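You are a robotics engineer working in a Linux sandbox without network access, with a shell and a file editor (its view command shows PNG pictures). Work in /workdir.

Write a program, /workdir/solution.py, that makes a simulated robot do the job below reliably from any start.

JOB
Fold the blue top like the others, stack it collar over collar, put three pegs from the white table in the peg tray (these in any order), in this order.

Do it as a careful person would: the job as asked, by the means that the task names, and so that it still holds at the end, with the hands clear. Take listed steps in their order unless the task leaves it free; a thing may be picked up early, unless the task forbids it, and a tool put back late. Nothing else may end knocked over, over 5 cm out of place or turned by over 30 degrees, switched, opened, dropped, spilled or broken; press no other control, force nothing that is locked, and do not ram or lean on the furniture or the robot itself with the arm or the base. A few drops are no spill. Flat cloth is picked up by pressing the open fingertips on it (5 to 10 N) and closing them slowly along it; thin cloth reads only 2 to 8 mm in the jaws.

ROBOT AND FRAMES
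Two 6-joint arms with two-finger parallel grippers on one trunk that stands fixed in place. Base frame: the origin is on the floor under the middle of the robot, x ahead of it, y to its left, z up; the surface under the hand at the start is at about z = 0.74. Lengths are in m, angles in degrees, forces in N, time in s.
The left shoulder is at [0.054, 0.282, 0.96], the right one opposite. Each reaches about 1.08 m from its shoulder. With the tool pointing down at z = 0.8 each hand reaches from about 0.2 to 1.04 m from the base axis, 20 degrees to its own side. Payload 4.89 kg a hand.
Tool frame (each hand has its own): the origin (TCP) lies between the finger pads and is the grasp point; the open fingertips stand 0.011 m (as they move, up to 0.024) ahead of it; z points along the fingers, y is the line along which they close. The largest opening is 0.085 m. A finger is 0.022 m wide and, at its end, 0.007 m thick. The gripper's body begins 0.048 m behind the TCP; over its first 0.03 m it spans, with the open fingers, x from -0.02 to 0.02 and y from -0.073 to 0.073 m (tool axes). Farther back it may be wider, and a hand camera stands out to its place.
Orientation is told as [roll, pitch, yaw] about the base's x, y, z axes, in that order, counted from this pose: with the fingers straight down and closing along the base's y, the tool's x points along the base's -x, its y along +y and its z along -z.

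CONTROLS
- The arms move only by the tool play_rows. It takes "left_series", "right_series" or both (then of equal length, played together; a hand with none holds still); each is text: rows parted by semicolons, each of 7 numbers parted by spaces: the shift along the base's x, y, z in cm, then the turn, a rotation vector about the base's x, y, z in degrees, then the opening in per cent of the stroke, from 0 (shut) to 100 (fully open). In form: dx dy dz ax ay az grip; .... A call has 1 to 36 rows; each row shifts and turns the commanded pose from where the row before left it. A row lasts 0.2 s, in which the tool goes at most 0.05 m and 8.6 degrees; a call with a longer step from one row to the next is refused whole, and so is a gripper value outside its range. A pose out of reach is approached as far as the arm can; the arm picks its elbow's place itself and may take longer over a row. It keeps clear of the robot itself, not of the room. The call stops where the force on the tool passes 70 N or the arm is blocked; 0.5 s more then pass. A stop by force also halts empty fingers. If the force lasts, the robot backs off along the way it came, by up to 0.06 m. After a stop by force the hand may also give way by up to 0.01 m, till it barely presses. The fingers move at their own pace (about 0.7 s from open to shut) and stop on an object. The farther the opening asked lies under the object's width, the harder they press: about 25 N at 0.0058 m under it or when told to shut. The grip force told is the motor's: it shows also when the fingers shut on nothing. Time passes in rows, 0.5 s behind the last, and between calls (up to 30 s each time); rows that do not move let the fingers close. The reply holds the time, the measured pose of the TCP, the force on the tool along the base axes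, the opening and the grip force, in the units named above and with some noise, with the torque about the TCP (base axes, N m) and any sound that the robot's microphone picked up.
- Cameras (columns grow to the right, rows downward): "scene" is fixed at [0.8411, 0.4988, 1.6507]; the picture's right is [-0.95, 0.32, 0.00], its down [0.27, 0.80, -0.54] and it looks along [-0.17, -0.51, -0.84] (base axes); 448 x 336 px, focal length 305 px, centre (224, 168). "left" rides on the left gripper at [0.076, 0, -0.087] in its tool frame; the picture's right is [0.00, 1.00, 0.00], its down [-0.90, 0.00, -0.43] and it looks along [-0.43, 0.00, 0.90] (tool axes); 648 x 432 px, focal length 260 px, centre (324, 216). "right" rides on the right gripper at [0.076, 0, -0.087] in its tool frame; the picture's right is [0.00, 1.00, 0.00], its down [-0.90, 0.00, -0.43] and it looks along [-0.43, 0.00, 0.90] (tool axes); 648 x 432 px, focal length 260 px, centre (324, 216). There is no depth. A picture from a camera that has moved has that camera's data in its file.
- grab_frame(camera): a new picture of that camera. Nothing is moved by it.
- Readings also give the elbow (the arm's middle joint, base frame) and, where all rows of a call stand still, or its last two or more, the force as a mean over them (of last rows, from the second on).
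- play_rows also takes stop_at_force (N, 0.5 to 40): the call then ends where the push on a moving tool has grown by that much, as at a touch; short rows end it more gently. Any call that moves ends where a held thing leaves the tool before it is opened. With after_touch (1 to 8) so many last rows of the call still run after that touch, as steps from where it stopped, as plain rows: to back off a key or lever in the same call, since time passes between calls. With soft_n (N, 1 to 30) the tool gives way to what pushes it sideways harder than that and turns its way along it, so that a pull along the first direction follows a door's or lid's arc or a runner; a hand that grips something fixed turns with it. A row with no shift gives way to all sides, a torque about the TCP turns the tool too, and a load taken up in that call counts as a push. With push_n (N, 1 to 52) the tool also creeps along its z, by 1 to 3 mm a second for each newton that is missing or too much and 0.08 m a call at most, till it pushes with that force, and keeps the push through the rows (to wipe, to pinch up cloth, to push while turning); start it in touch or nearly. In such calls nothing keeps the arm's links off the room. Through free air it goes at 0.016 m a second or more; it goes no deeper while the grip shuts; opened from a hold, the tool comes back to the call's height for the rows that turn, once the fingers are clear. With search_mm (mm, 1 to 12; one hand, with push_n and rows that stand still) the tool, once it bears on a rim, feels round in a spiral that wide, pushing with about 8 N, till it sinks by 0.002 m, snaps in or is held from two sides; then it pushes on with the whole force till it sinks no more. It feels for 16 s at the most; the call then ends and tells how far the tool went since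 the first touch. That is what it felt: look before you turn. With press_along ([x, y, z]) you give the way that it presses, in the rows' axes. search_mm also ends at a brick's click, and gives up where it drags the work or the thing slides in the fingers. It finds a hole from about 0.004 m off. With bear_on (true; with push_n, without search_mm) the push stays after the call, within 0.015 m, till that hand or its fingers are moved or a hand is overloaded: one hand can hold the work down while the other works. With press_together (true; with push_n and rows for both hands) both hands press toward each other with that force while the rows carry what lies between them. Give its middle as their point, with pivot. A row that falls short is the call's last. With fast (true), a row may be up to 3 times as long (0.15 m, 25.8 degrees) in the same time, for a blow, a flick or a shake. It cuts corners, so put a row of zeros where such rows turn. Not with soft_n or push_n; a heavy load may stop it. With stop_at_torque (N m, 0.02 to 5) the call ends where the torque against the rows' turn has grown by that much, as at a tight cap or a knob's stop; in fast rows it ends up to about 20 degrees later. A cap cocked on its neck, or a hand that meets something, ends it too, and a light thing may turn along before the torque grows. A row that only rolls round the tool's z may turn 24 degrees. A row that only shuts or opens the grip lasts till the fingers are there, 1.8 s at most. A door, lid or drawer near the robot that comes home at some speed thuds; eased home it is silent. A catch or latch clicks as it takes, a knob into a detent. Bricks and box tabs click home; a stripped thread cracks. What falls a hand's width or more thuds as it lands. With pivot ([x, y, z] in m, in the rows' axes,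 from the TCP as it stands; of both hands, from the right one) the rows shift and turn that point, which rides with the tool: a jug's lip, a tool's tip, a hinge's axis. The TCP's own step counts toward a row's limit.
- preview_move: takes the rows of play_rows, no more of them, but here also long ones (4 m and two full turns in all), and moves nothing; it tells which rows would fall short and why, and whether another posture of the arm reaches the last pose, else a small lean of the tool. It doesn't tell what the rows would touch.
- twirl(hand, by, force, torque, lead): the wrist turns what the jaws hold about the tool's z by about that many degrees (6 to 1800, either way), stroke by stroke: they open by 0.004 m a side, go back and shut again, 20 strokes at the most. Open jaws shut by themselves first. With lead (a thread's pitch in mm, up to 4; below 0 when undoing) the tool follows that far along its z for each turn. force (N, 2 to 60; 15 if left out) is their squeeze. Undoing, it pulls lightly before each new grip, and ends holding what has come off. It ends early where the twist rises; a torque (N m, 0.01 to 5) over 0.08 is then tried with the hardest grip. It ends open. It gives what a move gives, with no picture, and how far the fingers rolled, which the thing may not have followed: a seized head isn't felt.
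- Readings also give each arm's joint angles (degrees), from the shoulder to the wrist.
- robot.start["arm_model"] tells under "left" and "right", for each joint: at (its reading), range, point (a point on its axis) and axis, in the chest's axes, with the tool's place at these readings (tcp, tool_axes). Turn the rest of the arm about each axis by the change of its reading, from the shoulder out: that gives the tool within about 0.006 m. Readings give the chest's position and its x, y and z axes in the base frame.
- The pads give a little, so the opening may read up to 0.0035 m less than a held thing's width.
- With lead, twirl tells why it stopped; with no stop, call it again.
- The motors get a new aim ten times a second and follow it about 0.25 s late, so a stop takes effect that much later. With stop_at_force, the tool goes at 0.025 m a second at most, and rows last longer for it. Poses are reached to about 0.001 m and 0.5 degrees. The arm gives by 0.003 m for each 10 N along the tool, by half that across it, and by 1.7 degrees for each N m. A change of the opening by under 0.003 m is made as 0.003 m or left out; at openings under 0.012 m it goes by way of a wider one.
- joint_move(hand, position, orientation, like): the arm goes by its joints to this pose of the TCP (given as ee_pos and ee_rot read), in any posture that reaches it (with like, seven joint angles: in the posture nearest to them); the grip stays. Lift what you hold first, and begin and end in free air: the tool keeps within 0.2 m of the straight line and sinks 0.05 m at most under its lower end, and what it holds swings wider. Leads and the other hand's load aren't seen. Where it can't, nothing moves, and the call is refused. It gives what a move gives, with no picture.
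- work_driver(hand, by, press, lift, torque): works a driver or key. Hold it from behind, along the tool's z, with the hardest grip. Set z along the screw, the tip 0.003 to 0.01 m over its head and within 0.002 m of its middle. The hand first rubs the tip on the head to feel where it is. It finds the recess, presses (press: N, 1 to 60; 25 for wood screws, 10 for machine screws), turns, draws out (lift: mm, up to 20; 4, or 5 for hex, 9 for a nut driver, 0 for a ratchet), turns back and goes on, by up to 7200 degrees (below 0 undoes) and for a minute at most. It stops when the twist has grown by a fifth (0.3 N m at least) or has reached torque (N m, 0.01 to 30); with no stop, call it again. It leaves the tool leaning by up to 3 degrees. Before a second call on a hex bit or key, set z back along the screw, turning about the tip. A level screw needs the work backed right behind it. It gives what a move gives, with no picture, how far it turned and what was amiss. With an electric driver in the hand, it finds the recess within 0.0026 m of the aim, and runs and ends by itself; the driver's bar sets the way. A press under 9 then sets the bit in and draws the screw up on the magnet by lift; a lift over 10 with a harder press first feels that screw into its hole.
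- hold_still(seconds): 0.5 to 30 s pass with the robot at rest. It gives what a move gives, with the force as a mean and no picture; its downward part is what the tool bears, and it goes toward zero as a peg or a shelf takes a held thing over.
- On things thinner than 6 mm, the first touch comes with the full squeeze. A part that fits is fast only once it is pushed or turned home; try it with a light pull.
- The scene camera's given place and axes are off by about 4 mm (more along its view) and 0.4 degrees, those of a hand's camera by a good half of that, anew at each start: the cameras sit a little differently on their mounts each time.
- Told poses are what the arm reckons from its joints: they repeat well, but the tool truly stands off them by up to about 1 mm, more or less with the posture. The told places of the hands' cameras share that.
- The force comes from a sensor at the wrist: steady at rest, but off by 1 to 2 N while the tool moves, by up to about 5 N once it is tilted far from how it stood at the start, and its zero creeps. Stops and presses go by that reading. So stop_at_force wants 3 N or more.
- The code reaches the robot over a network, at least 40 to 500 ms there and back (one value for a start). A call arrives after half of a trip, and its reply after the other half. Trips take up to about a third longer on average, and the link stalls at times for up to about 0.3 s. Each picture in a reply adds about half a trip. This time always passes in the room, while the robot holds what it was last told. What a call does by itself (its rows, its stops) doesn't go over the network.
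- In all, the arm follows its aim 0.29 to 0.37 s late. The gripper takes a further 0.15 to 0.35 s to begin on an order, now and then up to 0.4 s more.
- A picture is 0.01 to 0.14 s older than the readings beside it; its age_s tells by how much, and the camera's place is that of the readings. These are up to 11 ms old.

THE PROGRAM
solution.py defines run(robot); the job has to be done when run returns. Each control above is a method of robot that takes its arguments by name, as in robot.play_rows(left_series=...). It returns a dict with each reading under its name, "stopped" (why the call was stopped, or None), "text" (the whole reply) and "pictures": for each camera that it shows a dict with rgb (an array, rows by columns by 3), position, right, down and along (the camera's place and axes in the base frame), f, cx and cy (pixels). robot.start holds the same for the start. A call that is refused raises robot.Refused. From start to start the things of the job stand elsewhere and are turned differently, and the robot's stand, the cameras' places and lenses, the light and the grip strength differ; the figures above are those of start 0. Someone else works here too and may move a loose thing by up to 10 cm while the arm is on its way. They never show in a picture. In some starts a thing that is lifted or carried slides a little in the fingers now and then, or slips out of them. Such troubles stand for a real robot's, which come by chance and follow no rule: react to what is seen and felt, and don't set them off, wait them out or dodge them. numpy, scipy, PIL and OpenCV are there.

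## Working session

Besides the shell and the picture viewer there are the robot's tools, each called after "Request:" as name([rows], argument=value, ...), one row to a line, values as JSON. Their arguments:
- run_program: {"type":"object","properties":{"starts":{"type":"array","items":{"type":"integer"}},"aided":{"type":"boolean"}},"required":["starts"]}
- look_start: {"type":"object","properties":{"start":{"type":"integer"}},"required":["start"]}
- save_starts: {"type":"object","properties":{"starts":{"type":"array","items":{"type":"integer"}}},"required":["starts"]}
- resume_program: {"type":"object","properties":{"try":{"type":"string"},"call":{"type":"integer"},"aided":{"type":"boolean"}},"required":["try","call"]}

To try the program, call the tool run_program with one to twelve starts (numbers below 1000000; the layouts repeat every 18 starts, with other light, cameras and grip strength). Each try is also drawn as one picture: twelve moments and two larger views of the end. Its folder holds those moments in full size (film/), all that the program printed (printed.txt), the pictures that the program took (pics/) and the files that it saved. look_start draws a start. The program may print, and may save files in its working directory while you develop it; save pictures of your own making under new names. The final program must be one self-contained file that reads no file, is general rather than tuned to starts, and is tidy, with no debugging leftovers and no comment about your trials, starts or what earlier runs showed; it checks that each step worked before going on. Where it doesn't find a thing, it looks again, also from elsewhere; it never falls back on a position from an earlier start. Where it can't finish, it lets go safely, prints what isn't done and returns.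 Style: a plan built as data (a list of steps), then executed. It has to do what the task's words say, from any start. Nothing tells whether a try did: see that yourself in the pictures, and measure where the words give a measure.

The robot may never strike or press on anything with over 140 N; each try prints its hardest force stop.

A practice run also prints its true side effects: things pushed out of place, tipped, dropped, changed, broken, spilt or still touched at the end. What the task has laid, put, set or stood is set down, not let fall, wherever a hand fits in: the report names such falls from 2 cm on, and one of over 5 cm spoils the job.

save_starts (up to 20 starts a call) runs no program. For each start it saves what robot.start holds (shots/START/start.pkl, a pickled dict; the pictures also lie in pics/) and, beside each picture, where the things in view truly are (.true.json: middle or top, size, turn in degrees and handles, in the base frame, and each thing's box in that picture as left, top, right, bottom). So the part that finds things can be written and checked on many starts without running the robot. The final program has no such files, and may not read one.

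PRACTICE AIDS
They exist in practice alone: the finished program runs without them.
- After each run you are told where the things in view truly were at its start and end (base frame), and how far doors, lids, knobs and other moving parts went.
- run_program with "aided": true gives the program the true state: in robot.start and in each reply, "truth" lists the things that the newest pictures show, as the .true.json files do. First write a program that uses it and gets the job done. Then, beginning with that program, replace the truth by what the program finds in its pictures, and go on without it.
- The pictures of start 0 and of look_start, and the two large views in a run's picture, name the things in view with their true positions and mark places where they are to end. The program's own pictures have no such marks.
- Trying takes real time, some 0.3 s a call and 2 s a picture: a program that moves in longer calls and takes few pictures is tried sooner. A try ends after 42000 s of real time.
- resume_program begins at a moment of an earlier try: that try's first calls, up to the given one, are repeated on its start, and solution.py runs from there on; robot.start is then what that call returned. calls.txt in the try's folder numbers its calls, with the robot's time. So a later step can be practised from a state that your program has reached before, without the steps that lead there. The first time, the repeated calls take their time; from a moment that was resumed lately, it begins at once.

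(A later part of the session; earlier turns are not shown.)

View /workdir/pics/left0.png

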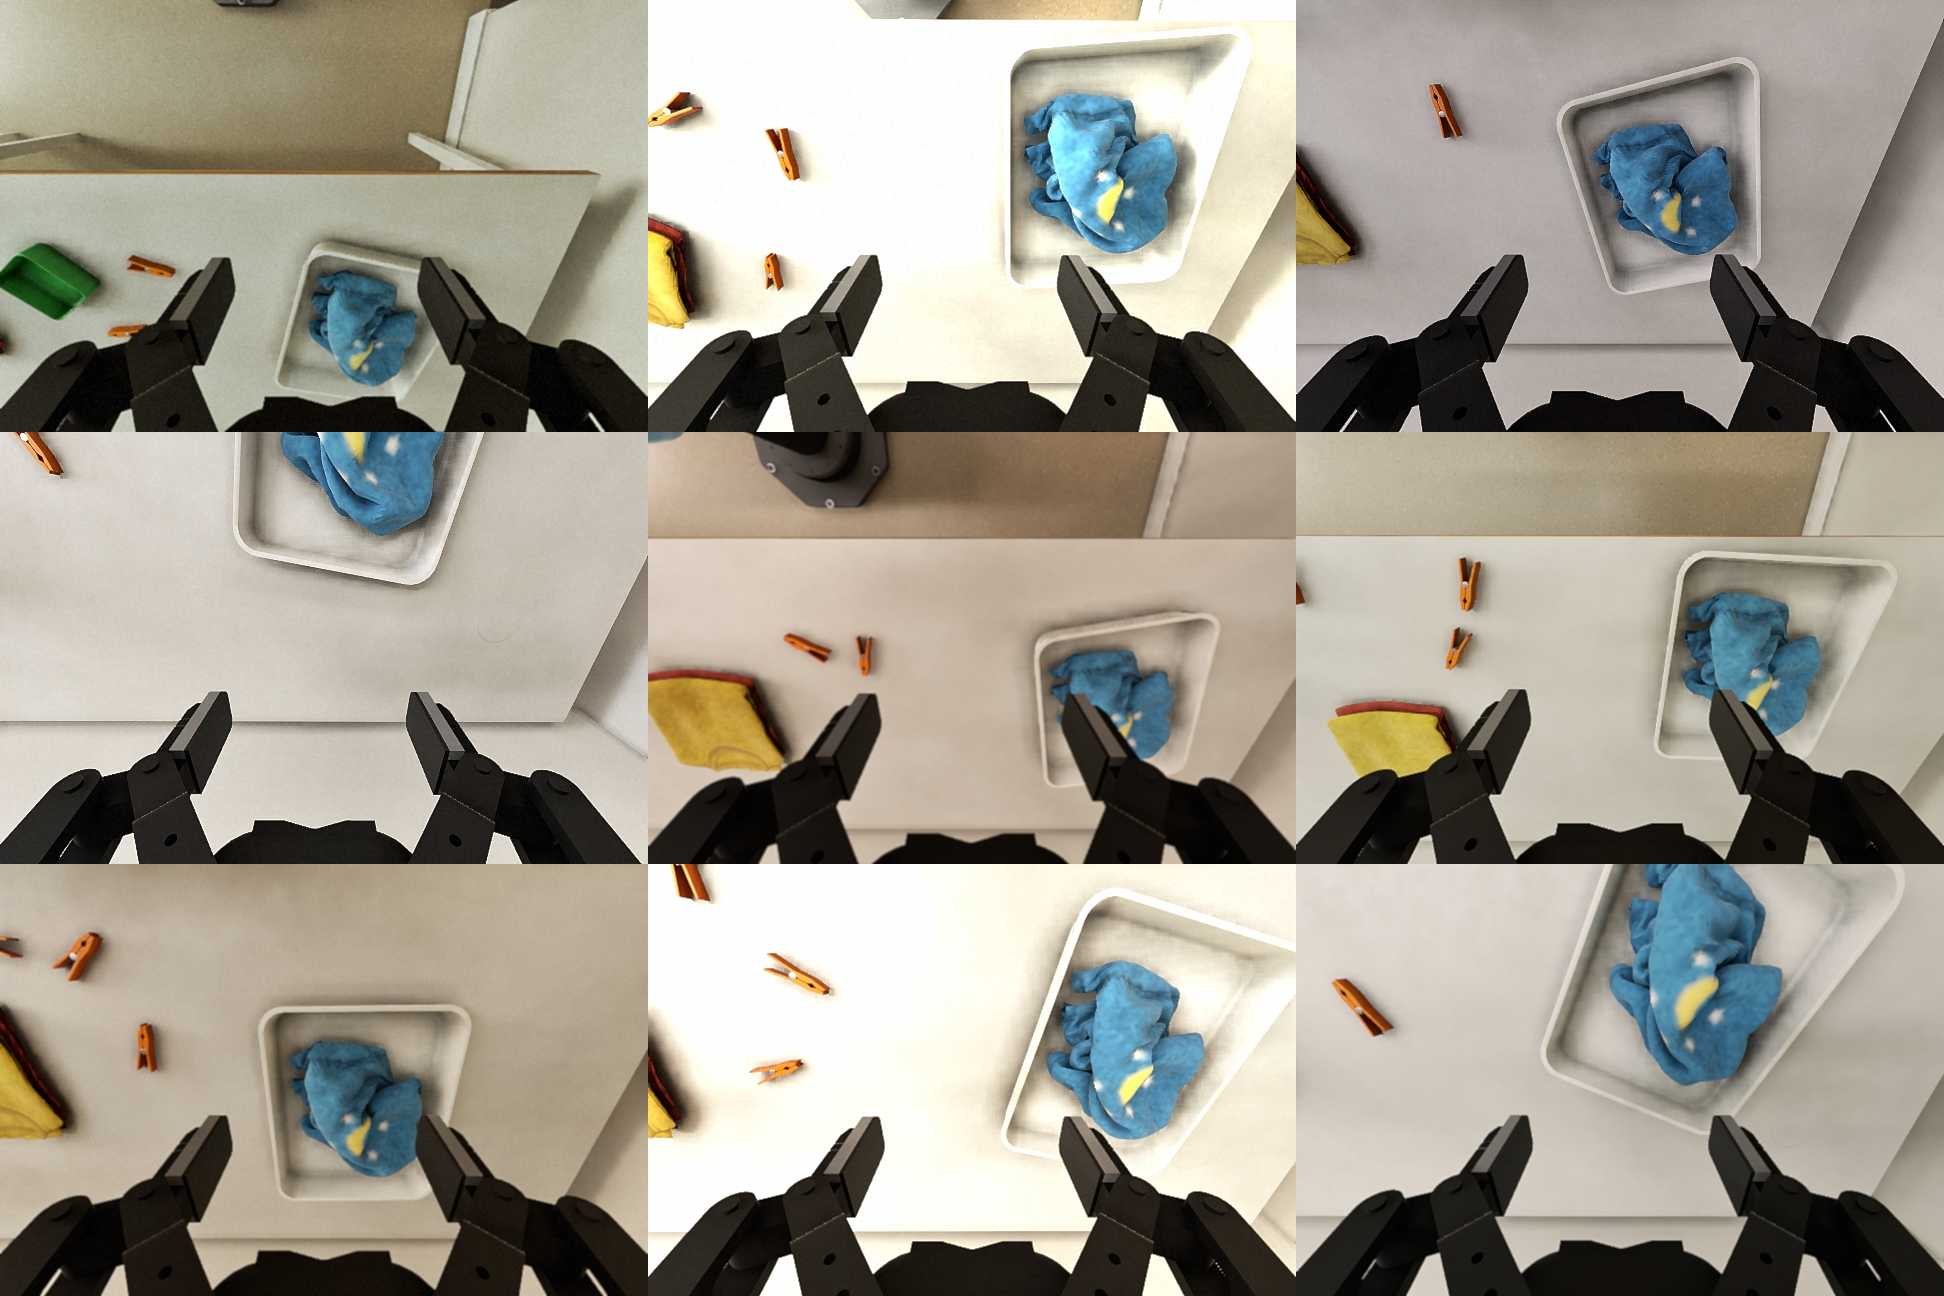

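View /workdir/pics/right0.png

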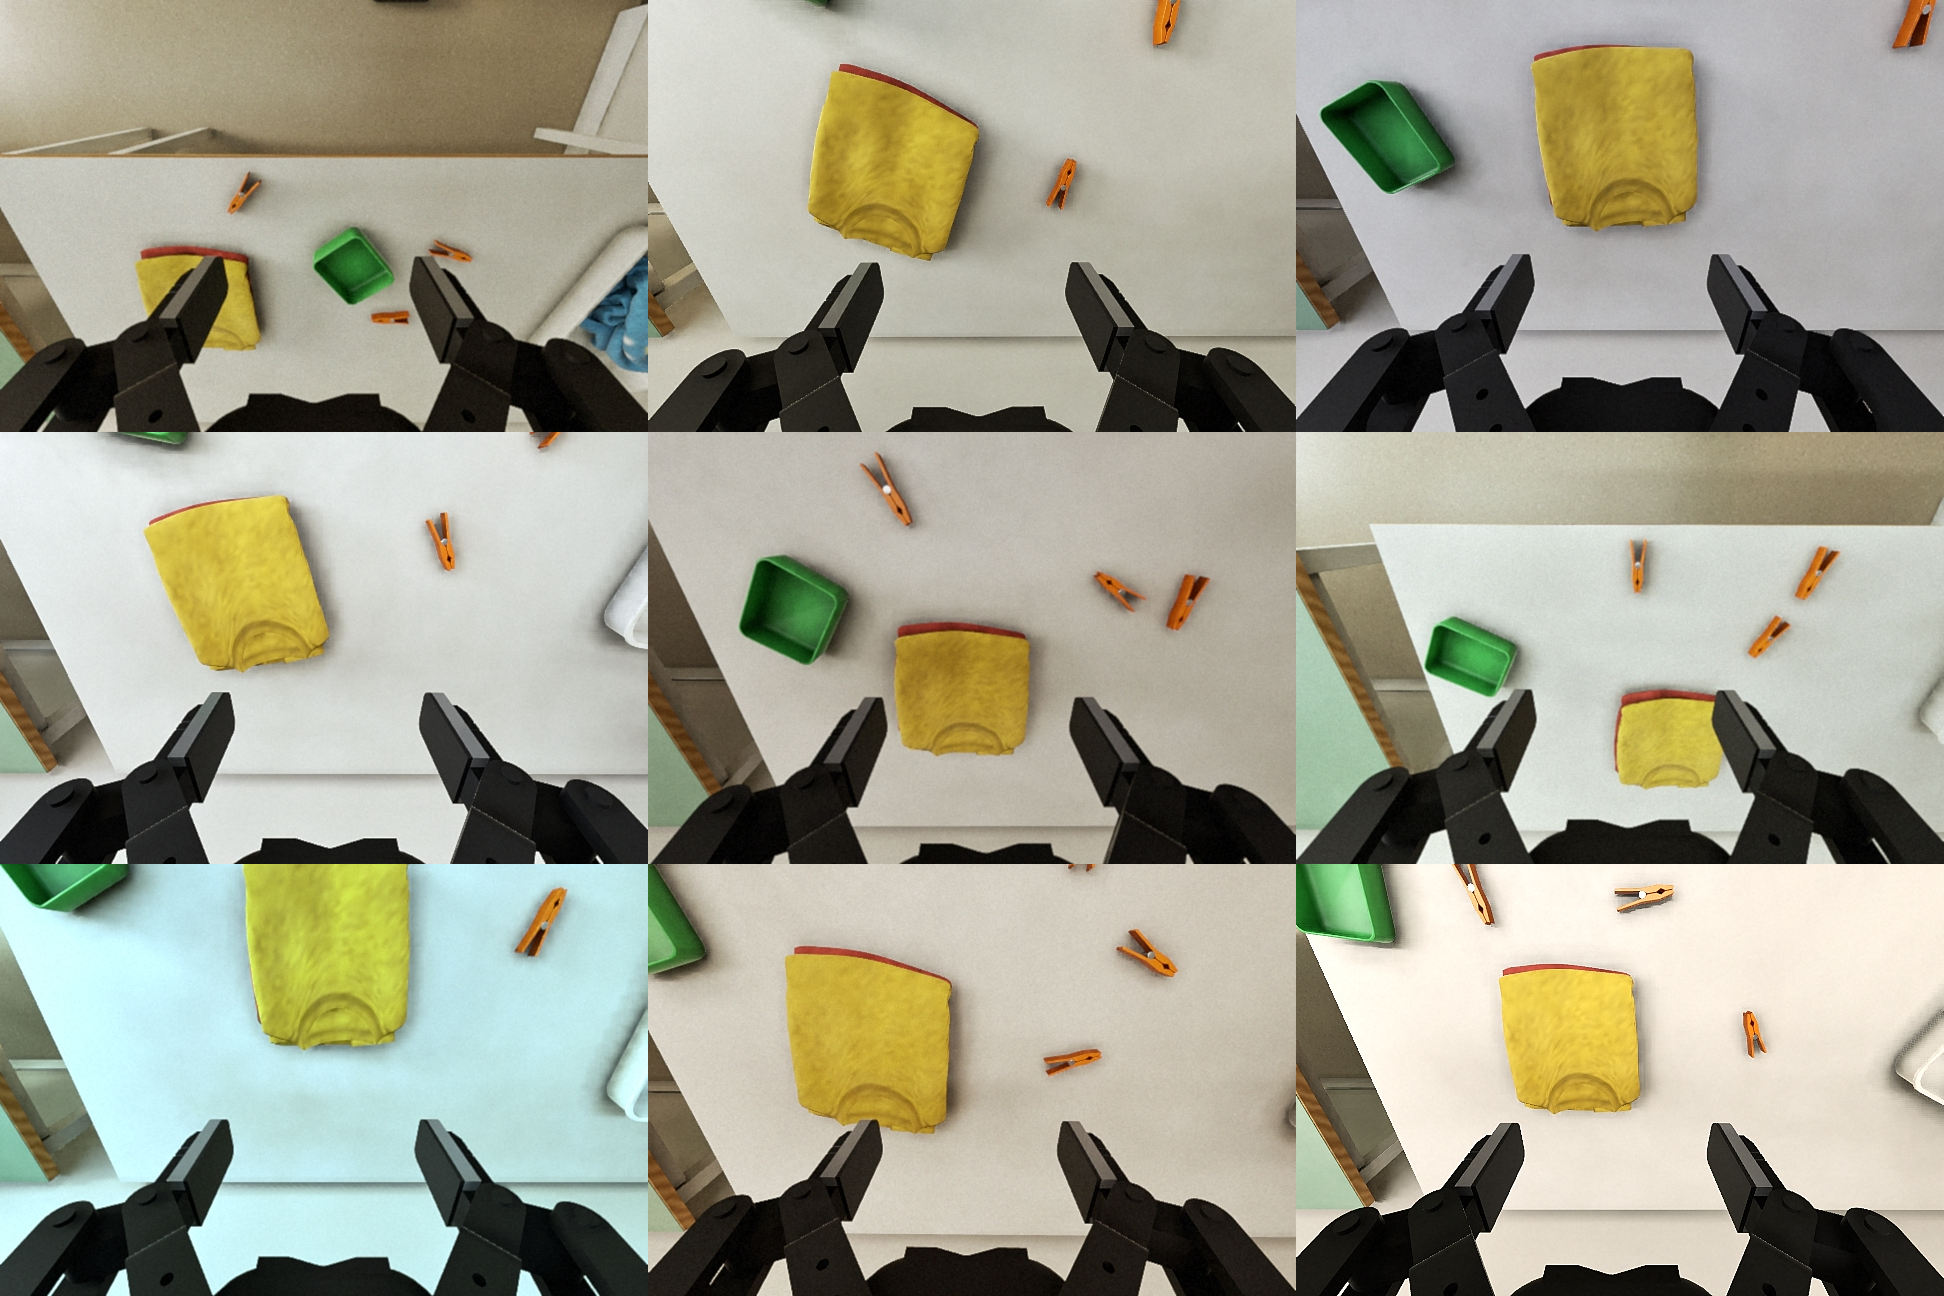

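```bash
mkdir -p /workdir/dev && cd /workdir && cat > dev/base.py <<'EOF'
import math, time, json
import numpy as np
import cv2
from scipy.spatial.transform import Rotation as Rot

R0 = np.diag([-1.0, 1.0, -1.0])
def ori(yaw=0.0, pitch=0.0, roll=0.0):
    return Rot.from_euler('xyz', [roll, pitch, yaw], degrees=True).as_matrix() @ R0

class Bot:
    def __init__(s, robot):
        s.r = robot; s.s = robot.start
        s.grip = {h: min(100.0, s.s[h+'_grip_width']/0.085*100) for h in ('left','right')}
        for h in s.grip:
            if s.s[h+'_finger_force'] > 5: s.grip[h] = 0.0
        s.t0 = time.time()
    def pos(s, h): return np.array(s.s[h+'_ee_pos'], float)
    def rot(s, h):
        r, p, y = s.s[h+'_ee_rot']; return ori(y, p, r)
    def take(s, rep):
        s.s = {**s.s, **rep}; return rep
    def log(s, tag=''):
        print('%-14s t=%.1f wall=%.0f' % (tag, s.s['t'], time.time()-s.t0), *['| %s %s %s F%s w%.4f ff%.0f' % (h[0], s.s[h+'_ee_pos'], s.s[h+'_ee_rot'], s.s[h+'_force'], s.s[h+'_grip_width'], s.s[h+'_finger_force']) for h in ('left','right')], s.s.get('stopped'))
    def truth(s):
        for t in s.s.get('truth', []) or []:
            if isinstance(t, dict) and 'blue' in t.get('name',''): return t
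    def path(s, ways, step=0.045, turn=8.0, **kw):
        """ways: list of {hand: (pos, R, grip)}, 'n' optional"""
        hands = [h for h in ('left','right') if any(h in w for w in ways)]
        cur = {h: (s.pos(h), s.rot(h), s.grip[h]) for h in hands}
        rows = {h: [] for h in hands}
        for w in ways:
            n = w.get('n', 1); nxt = {}
            for h in hands:
                p, R, g = (list(w.get(h, ())) + [None]*3)[:3]
                p = cur[h][0] if p is None else np.array(p, float)
                R = cur[h][1] if R is None else R
                g = cur[h][2] if g is None else g
                nxt[h] = (p, R, g)
                rv = Rot.from_matrix(R @ cur[h][1].T).as_rotvec(degrees=True)
                n = max(n, math.ceil(np.linalg.norm(p-cur[h][0])/w.get('step', step)-1e-9), math.ceil(np.linalg.norm(rv)/w.get('turn', turn)-1e-9))
            for h in hands:
                p, R, g = nxt[h]
                rv = Rot.from_matrix(R @ cur[h][1].T).as_rotvec(degrees=True)
                for i in range(n):
                    gi = cur[h][2] + (g-cur[h][2])*(i+1)/n
                    rows[h].append(list((p-cur[h][0])/n*100) + list(rv/n) + [gi])
            cur = nxt
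        N = len(rows[hands[0]])
        for a in range(0, N, 36):
            args = {h+'_series': '; '.join(' '.join('%.3f' % v for v in r) for r in rows[h][a:a+36]) for h in hands}
            rep = s.take(s.r.play_rows(**args, **kw))
            for h in hands: s.grip[h] = rows[h][min(a+36, N)-1][6]
            if rep['stopped']: break
        return rep
    def go(s, h, p=None, R=None, g=None, n=1, **kw):
        return s.path([{h: (p, R, g), 'n': n}], **kw)
    def pic(s, c):
        rep = s.take(s.r.grab_frame(camera=c))
        return rep['pictures'][c]
EOF
cat > dev/e1.py <<'EOF'
def run(robot):
    b = Bot(robot)
    print(robot.start.keys())
    print(robot.start.get('truth'))
    t = b.truth(); c = np.array(t['centre'])
    rep = b.go('left', [c[0]-0.02, c[1], 0.98]); b.log('over')
    print(rep.keys(), rep['text'], rep['pictures'].keys())
    b.pic('left'); b.log('pic')
    b.go('left', [c[0], c[1], 0.86], g=70); b.log('near')
    b.go('left', [c[0], c[1], 0.79]); b.log('down')
    b.pic('left')
    b.go('left', g=0, n=5); b.log('shut')
    b.go('left', [c[0], c[1], 1.3]); b.log('up')
    b.pic('scene'); print(b.truth())
    b.path([{'left': ([c[0], c[1]-0.2, 1.35],), 'right': ([0.55, -0.25, 1.1], ori(0, 0, 60))}]); b.log('up')
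    b.pic('right'); print(b.truth())
    b.pic('scene')
    b.log('end')
EOF
cat dev/base.py dev/e1.py > solution.py
```

```text
(no output)
```

Request:
run_program(starts=[1], aided=true)

```text
start 1: the program ran to its end; ended at 14 s after 11 calls; force stops 0; side effects: pj top is still touched; picture: runs/003_start1/film.png
truly, at the start (base frame, m): blue pyjama top middle [0.548, 0.42, 0.771], its own corners (two of the hem, then the upper outer ends) [[0.503, 0.312, 0.746], [0.591, 0.413, 0.746], [0.559, 0.414, 0.75], [0.461, 0.372, 0.745]], the middle of its top edge [0.557, 0.488, 0.748], 21% lying open; peg middle [0.732, -0.132, 0.748], turned 78.0 degrees; peg middle [0.518, -0.043, 0.748], turned -86.0 degrees; peg middle [0.459, -0.184, 0.748], turned -156.0 degrees; folded pyjama top middle [0.72, -0.38, 0.771], turned -111.0 degrees; folded pyjama top middle [0.715, -0.385, 0.75], turned -113.0 degrees; wash basket middle [0.548, 0.42, 0.767], turned 4.0 degrees; peg tray middle [0.45, -0.461, 0.76], turned 56.0 degrees
truly, at the end (base frame, m): blue pyjama top middle [0.541, 0.224, 1.24], its own corners (two of the hem, then the upper outer ends) [[0.507, 0.21, 1.129], [0.602, 0.208, 1.057], [0.589, 0.215, 1.175], [0.487, 0.192, 1.166]], the middle of its top edge [0.515, 0.253, 1.247], 14% lying open; peg middle [0.732, -0.132, 0.748], turned 78.0 degrees; peg middle [0.518, -0.043, 0.748], turned -86.0 degrees; peg middle [0.459, -0.184, 0.748], turned -156.0 degrees; folded pyjama top middle [0.72, -0.38, 0.771], turned -111.0 degrees; folded pyjama top middle [0.715, -0.385, 0.75], turned -113.0 degrees; peg tray middle [0.45, -0.461, 0.76], turned 56.0 degrees
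, 0.411, 1.3849]
right_ee_pos: [0.6833, -0.2675, 1.0361]
right_ee_rot: [0.0, -0.1, 0.0]
right_force: [-0.1, 0.2, -0.3]
right_moment: [-0.03, -0.01, 0.02]
right_grip_width: 0.0851
right_finger_force: 0.0
right_joint angles: [1.7, 19.8, 0.0, 82.2, 102.1, 90.0, 1.7]
right_elbow: [0.204, -0.4091, 1.3599]
left joints allow a turn about the tool's z of: [150.0, -190.0]
chest position: [-0.0004, -0.0002, 0.9601]
chest axes: [[1.0, 0.0, 0.0001], [0.0, 1.0, 0.0001], [-0.0001, -0.0001, 1.0]] dict_keys([])
pic            t=1.7 wall=5 | l [0.5278, 0.4206, 0.9804] [-0.2, 0.0, 0.0] F[0.3, -0.2, -0.2] w0.0851 ff0 | r [0.6833, -0.2675, 1.0361] [0.0, -0.1, 0.0] F[-0.1, 0.2, -0.3] w0.0851 ff0 None
near           t=3.1 wall=8 | l [0.5475, 0.4191, 0.8598] [-0.1, 0.2, -0.1] F[0.4, 0.2, 0.3] w0.0592 ff0 | r [0.6832, -0.2676, 1.0361] [0.0, -0.1, 0.0] F[0.3, 0.3, 0.1] w0.0851 ff0 None
down           t=4.1 wall=25 | l [0.5485, 0.4202, 0.79] [-0.1, 0.2, -0.1] F[-0.4, 0.3, 1.2] w0.0596 ff0 | r [0.6832, -0.2674, 1.0361] [0.0, -0.1, 0.0] F[-0.1, 0.2, 0.3] w0.0851 ff0 None
shut           t=8.7 wall=199 | l [0.5478, 0.4201, 0.7906] [0.0, -0.2, -0.1] F[0.0, 0.4, 0.5] w0.0084 ff16 | r [0.6834, -0.2674, 1.036] [0.0, -0.1, 0.0] F[-0.3, 0.2, 0.1] w0.0851 ff0 None
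up             t=11.9 wall=296 | l [0.548, 0.4202, 1.3007] [0.0, 0.0, -0.1] F[0.0, -0.1, -1.2] w0.0084 ff16 | r [0.6834, -0.2674, 1.036] [0.0, -0.1, 0.0] F[-0.3, 0.4, 0.0] w0.0851 ff0 None
{'name': 'blue pyjama top', 'centre': [0.541, 0.422, 1.192], 'corners': [[0.62, 0.436, 1.094], [0.539, 0.529, 1.142], [0.432, 0.422, 1.215], [0.521, 0.325, 1.148]], 'top_z': 1.312, 'own_corners': [[0.511, 0.403, 1.08], [0.599, 0.395, 1.01], [0.588, 0.408, 1.132], [0.485, 0.39, 1.118]], 'lies_open': 0.14, 'neck': [0.514, 0.453, 1.198]}
up             t=14.2 wall=365 | l [0.5481, 0.2199, 1.3495] [0.2, 0.0, -0.1] F[0.5, -0.1, -1.3] w0.0084 ff16 | r [0.5504, -0.2499, 1.1002] [60.2, -0.1, -0.2] F[-0.3, 0.6, -0.6] w0.0851 ff0 None
{'name': 'blue pyjama top', 'centre': [0.541, 0.221, 1.24], 'corners': [[0.617, 0.169, 1.071], [0.542, 0.328, 1.19], [0.433, 0.223, 1.264], [0.522, 0.127, 1.196]], 'top_z': 1.36, 'own_corners': [[0.513, 0.204, 1.129], [0.598, 0.183, 1.059], [0.585, 0.209, 1.176], [0.487, 0.193, 1.166]], 'lies_open': 0.14, 'neck': [0.515, 0.252, 1.247]}
end            t=14.2 wall=372 | l [0.5481, 0.2199, 1.3495] [0.2, 0.0, -0.1] F[0.5, -0.1, -1.3] w0.0084 ff16 | r [0.5504, -0.2499, 1.1002] [60.2, -0.1, -0.2] F[-0.3, 0.6, -0.6] w0.0851 ff0 None
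```

```bash
cd /workdir/runs/003_start1 && ls -R . | head -60; cat calls.txt; head -c 3500 printed.txt
```

```text
.:
calls.txt
film
film.png
pics
printed.txt
solution.py

./film:
00_0s.png
01_0s.png
02_9s.png
03_9s.png
04_9s.png
05_12s.png
06_12s.png
07_14s.png
08_14s.png
09_14s.png
10_14s.png
11_14s.png

./pics:
000_left.json
000_left.png
000_right.json
000_right.png
000_scene.json
000_scene.png
002_left.json
002_left.png
005_left.json
005_left.png
009_scene.json
009_scene.png
011_right.json
011_right.png
012_scene.json
012_scene.png
1 1.7 s play_rows
2 1.8 s grab_frame
3 3.1 s play_rows
4 4.1 s play_rows
5 4.2 s grab_frame
6 8.7 s play_rows
7 11.9 s play_rows
8 11.9 s grab_frame
9 14.2 s play_rows
10 14.3 s grab_frame
11 14.4 s grab_frame
dict_keys(['stopped', 'text', 't', 'left_ee_pos', 'left_ee_rot', 'left_force', 'left_moment', 'left_grip_width', 'left_finger_force', 'left_joint angles', 'left_elbow', 'right_ee_pos', 'right_ee_rot', 'right_force', 'right_moment', 'right_grip_width', 'right_finger_force', 'right_joint angles', 'right_elbow', 'chest position', 'chest axes', 'truth', 'pictures', 'arm_model'])
[{'name': 'blue pyjama top', 'centre': [0.548, 0.42, 0.771], 'corners': [[0.604, 0.337, 0.755], [0.623, 0.533, 0.774], [0.493, 0.515, 0.755], [0.465, 0.308, 0.749]], 'top_z': 0.826, 'own_corners': [[0.503, 0.312, 0.746], [0.591, 0.413, 0.746], [0.559, 0.414, 0.75], [0.461, 0.372, 0.745]], 'lies_open': 0.21, 'neck': [0.557, 0.488, 0.748]}, {'name': 'peg', 'centre': [0.732, -0.132, 0.748], 'size': [0.022, 0.076, 0.016], 'yaw': 78.0, 'tilt': 0, 'foot_top_z': [0.74, 0.756]}, {'name': 'peg', 'centre': [0.518, -0.043, 0.748], 'size': [0.022, 0.076, 0.016], 'yaw': -86.0, 'tilt': 0, 'foot_top_z': [0.74, 0.756]}, {'name': 'peg', 'centre': [0.459, -0.184, 0.748], 'size':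 [0.022, 0.076, 0.016], 'yaw': -156.0, 'tilt': 0, 'foot_top_z': [0.74, 0.756]}, {'name': 'folded pyjama top', 'centre': [0.72, -0.38, 0.771], 'size': [0.215, 0.244, 0.021], 'yaw': -111.0, 'tilt': 0, 'foot_top_z': [0.761, 0.781]}, {'name': 'folded pyjama top', 'centre': [0.715, -0.385, 0.75], 'size': [0.215, 0.244, 0.021], 'yaw': -113.0, 'tilt': 0, 'foot_top_z': [0.738, 0.762]}, {'name': 'wash basket', 'centre': [0.548, 0.42, 0.767], 'size': [0.34, 0.27, 0.055], 'yaw': 4.0, 'tilt': 0, 'foot_top_z': [0.74, 0.795]}, {'name': 'peg tray', 'centre': [0.45, -0.461, 0.76], 'size': [0.12, 0.1, 0.04], 'yaw': 56.0, 'tilt': 0, 'foot_top_z': [0.74, 0.78]}]
over           t=1.7 wall=4 | l [0.5278, 0.4206, 0.9804] [-0.2, 0.0, 0.0] F[0.3, -0.2, -0.2] w0.0851 ff0 | r [0.6833, -0.2675, 1.0361] [0.0, -0.1, 0.0] F[-0.1, 0.2, -0.3] w0.0851 ff0 None
dict_keys(['stopped', 'text', 't', 'left_ee_pos', 'left_ee_rot', 'left_force', 'left_moment', 'left_grip_width', 'left_finger_force', 'left_joint angles', 'left_elbow', 'right_ee_pos', 'right_ee_rot', 'right_force', 'right_moment', 'right_grip_width', 'right_finger_force', 'right_joint angles', 'right_elbow', "left joints allow a turn about the tool's z of", 'chest position', 'chest axes', 'truth', 'pictures']) t: 1.7
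left_ee_pos: [0.5278, 0.4206, 0.9804]
left_ee_rot: [-0.2, 0.0, 0.0]
left_force: [0.3, -0.2, -0.2]
left_moment: [0.03, 0.04, -0.01]
left_grip_width: 0.0851
left_finger_force: 0.0
left_joint angles: [-16.8, -1.1, 0.0, 115.7, 114.4, 89.8, -16.9]
left_elbow: [0.0539, 0.411, 1.3849]
right_ee_pos: [0.6833, -0.2675, 1.0361]
right_ee_rot: [0.0, -0.1, 0.0]
right_force: [-0.1, 0.2, -0.3]
right_moment: [-0.03, -0.01, 0.02]
right_grip_width: 0.0851
right_finger_force: 0.0
right_joint angles: [1.7, 19.8, 0.0, 82.2, 102.1, 90.0, 1.7]
right_elbow: [0.204, -0.4091, 1.3599]
left joints allow a turn about the tool's z of: [150.0, -190.0]
chest position: [-0.0004, -0.0002, 0.9601]
chest axes: [[1.0, 0.0, 0.0001], [0.0, 1.0, 0.0001], [-0.0001, -0.0001, 1.0]] dict_keys([])
pic            t=1.7 wall=5 | l [0.5278, 0.4206, 0.9804] [-0.2, 0.0, 0.0] F[0.3, -0.2, -0.2] w0.0851 ff0 | r [0.6833, -0.2675, 1.0361] [0.0, -0.1, 0.0] F[-0.1, 0.2, -0.3] w0.0851 ff0 None
near           t=3.1 wall=8 | l [0.5475, 0.4191, 0.8598] [-0.1, 0.2, -0.1] F[0.4, 0.2, 0.3] w0.0592 ff0 | r [0.6832, -0.2676, 1.0361] [0.0, -0.1, 0.0] F[0.3, 0.3, 0.1] w0.0851 ff0 None
down           t=4.1 wall=25 | l [0.5485, 0.4202, 0.79]
```

View /workdir/runs/003_start1/film.png

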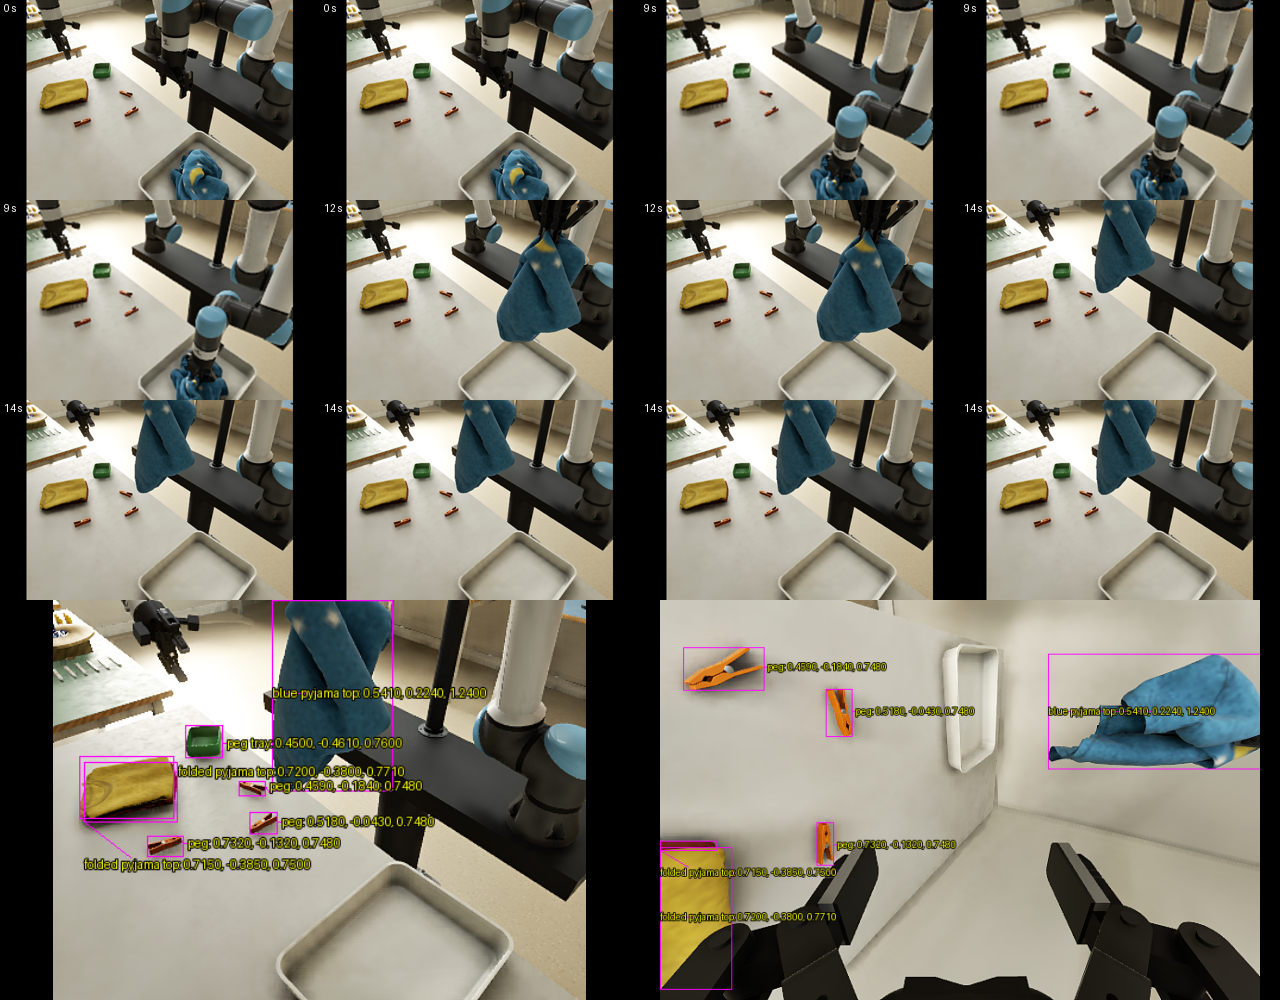

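```bash
cd /workdir && which gcc cc g++ clang tcc rustc go as ld node; python3 -c "
import pkgutil
print([m.name for m in pkgutil.iter_modules() if 'site-packages' in str(getattr(m.module_finder,'path',''))])"; lscpu | egrep "Model name|Flags" | cut -c1-300
cat > dev/viz.py <<'EOF'
import numpy as np, cv2, json, pickle
from PIL import Image
def load(path):
    p=json.load(open(path+'.json'))
    p={k:(np.array(v) if isinstance(v,list) else v) for k,v in p.items()}
    p['rgb']=np.array(Image.open(path+'.png').convert('RGB')); return p
def project(p,P):
    d=np.asarray(P,float)-p['position']; z=d@p['along']
    return p['cx']+p['f']*(d@p['right'])/z, p['cy']+p['f']*(d@p['down'])/z, z
def ortho(p,x0,x1,y0,y1,res,z=0.74):
    xs=np.arange(x1,x0,-res); ys=np.arange(y1,y0,-res)
    X,Y=np.meshgrid(xs,ys,indexing='ij')
    u,v,d=project(p,np.stack([X,Y,np.full_like(X,z)],-1))
    u[d<0.01]=-99
    im=cv2.remap(p['rgb'],(u-.5).astype('f4'),(v-.5).astype('f4'),cv2.INTER_LINEAR)
    return im
EOF
python3 -c "
import sys; sys.path.insert(0,'dev')
from viz import *
tiles=[]
for i in range(18):
    out=None
    for c in ['scene','left','right']:
        p=load(f'shots/{i}/pics/000_{c}')
        im=ortho(p,0.0,1.45,-0.9,1.3,0.0035)
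        if out is None: out=im
        else:
            m=im.max(-1)>70
            out[m]=im[m]
    for x in np.arange(0.2,1.45,0.2): out[int((1.45-x)/0.0035),::4]=(255,0,0)
    for y in np.arange(-0.8,1.3,0.2): out[::4,int((1.3-y)/0.0035)]=(255,0,0) if abs(y)>0.01 else (0,0,255)
    for s in (1,-1):
        cv2.circle(out,(int((1.3-0.42*s)/0.0035),int((1.45-0.06)/0.0035)),int(0.92/0.0035),(0,255,255),1)
        cv2.circle(out,(int((1.3-0.42*s)/0.0035),int((1.45-0.06)/0.0035)),int(1.06/0.0035),(255,0,255),1)
    cv2.putText(out,str(i),(5,25),0,0.9,(255,255,0),2)
    tiles.append(out)
for k in range(2):
    Image.fromarray(np.vstack([np.hstack(tiles[k*9+r*3:k*9+r*3+3]) for r in range(3)])).save(f'pics/ortho{k}.png')
"
```

```text
['OpenGL', 'PIL', 'absl', 'etils', 'fsspec', 'glfw', 'importlib_resources', 'mujoco', 'numpy', 'scipy', 'typing_extensions', 'zipp']which: no gcc in (/usr/local/sbin:/usr/local/bin:/usr/sbin:/usr/bin:/sbin:/bin)
which: no cc in (/usr/local/sbin:/usr/local/bin:/usr/sbin:/usr/bin:/sbin:/bin)
which: no g++ in (/usr/local/sbin:/usr/local/bin:/usr/sbin:/usr/bin:/sbin:/bin)
which: no clang in (/usr/local/sbin:/usr/local/bin:/usr/sbin:/usr/bin:/sbin:/bin)
which: no tcc in (/usr/local/sbin:/usr/local/bin:/usr/sbin:/usr/bin:/sbin:/bin)
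which: no rustc in (/usr/local/sbin:/usr/local/bin:/usr/sbin:/usr/bin:/sbin:/bin)
which: no go in (/usr/local/sbin:/usr/local/bin:/usr/sbin:/usr/bin:/sbin:/bin)
which: no as in (/usr/local/sbin:/usr/local/bin:/usr/sbin:/usr/bin:/sbin:/bin)
which: no ld in (/usr/local/sbin:/usr/local/bin:/usr/sbin:/usr/bin:/sbin:/bin)
which: no node in (/usr/local/sbin:/usr/local/bin:/usr/sbin:/usr/bin:/sbin:/bin)
bash: lscpu: command not found
```

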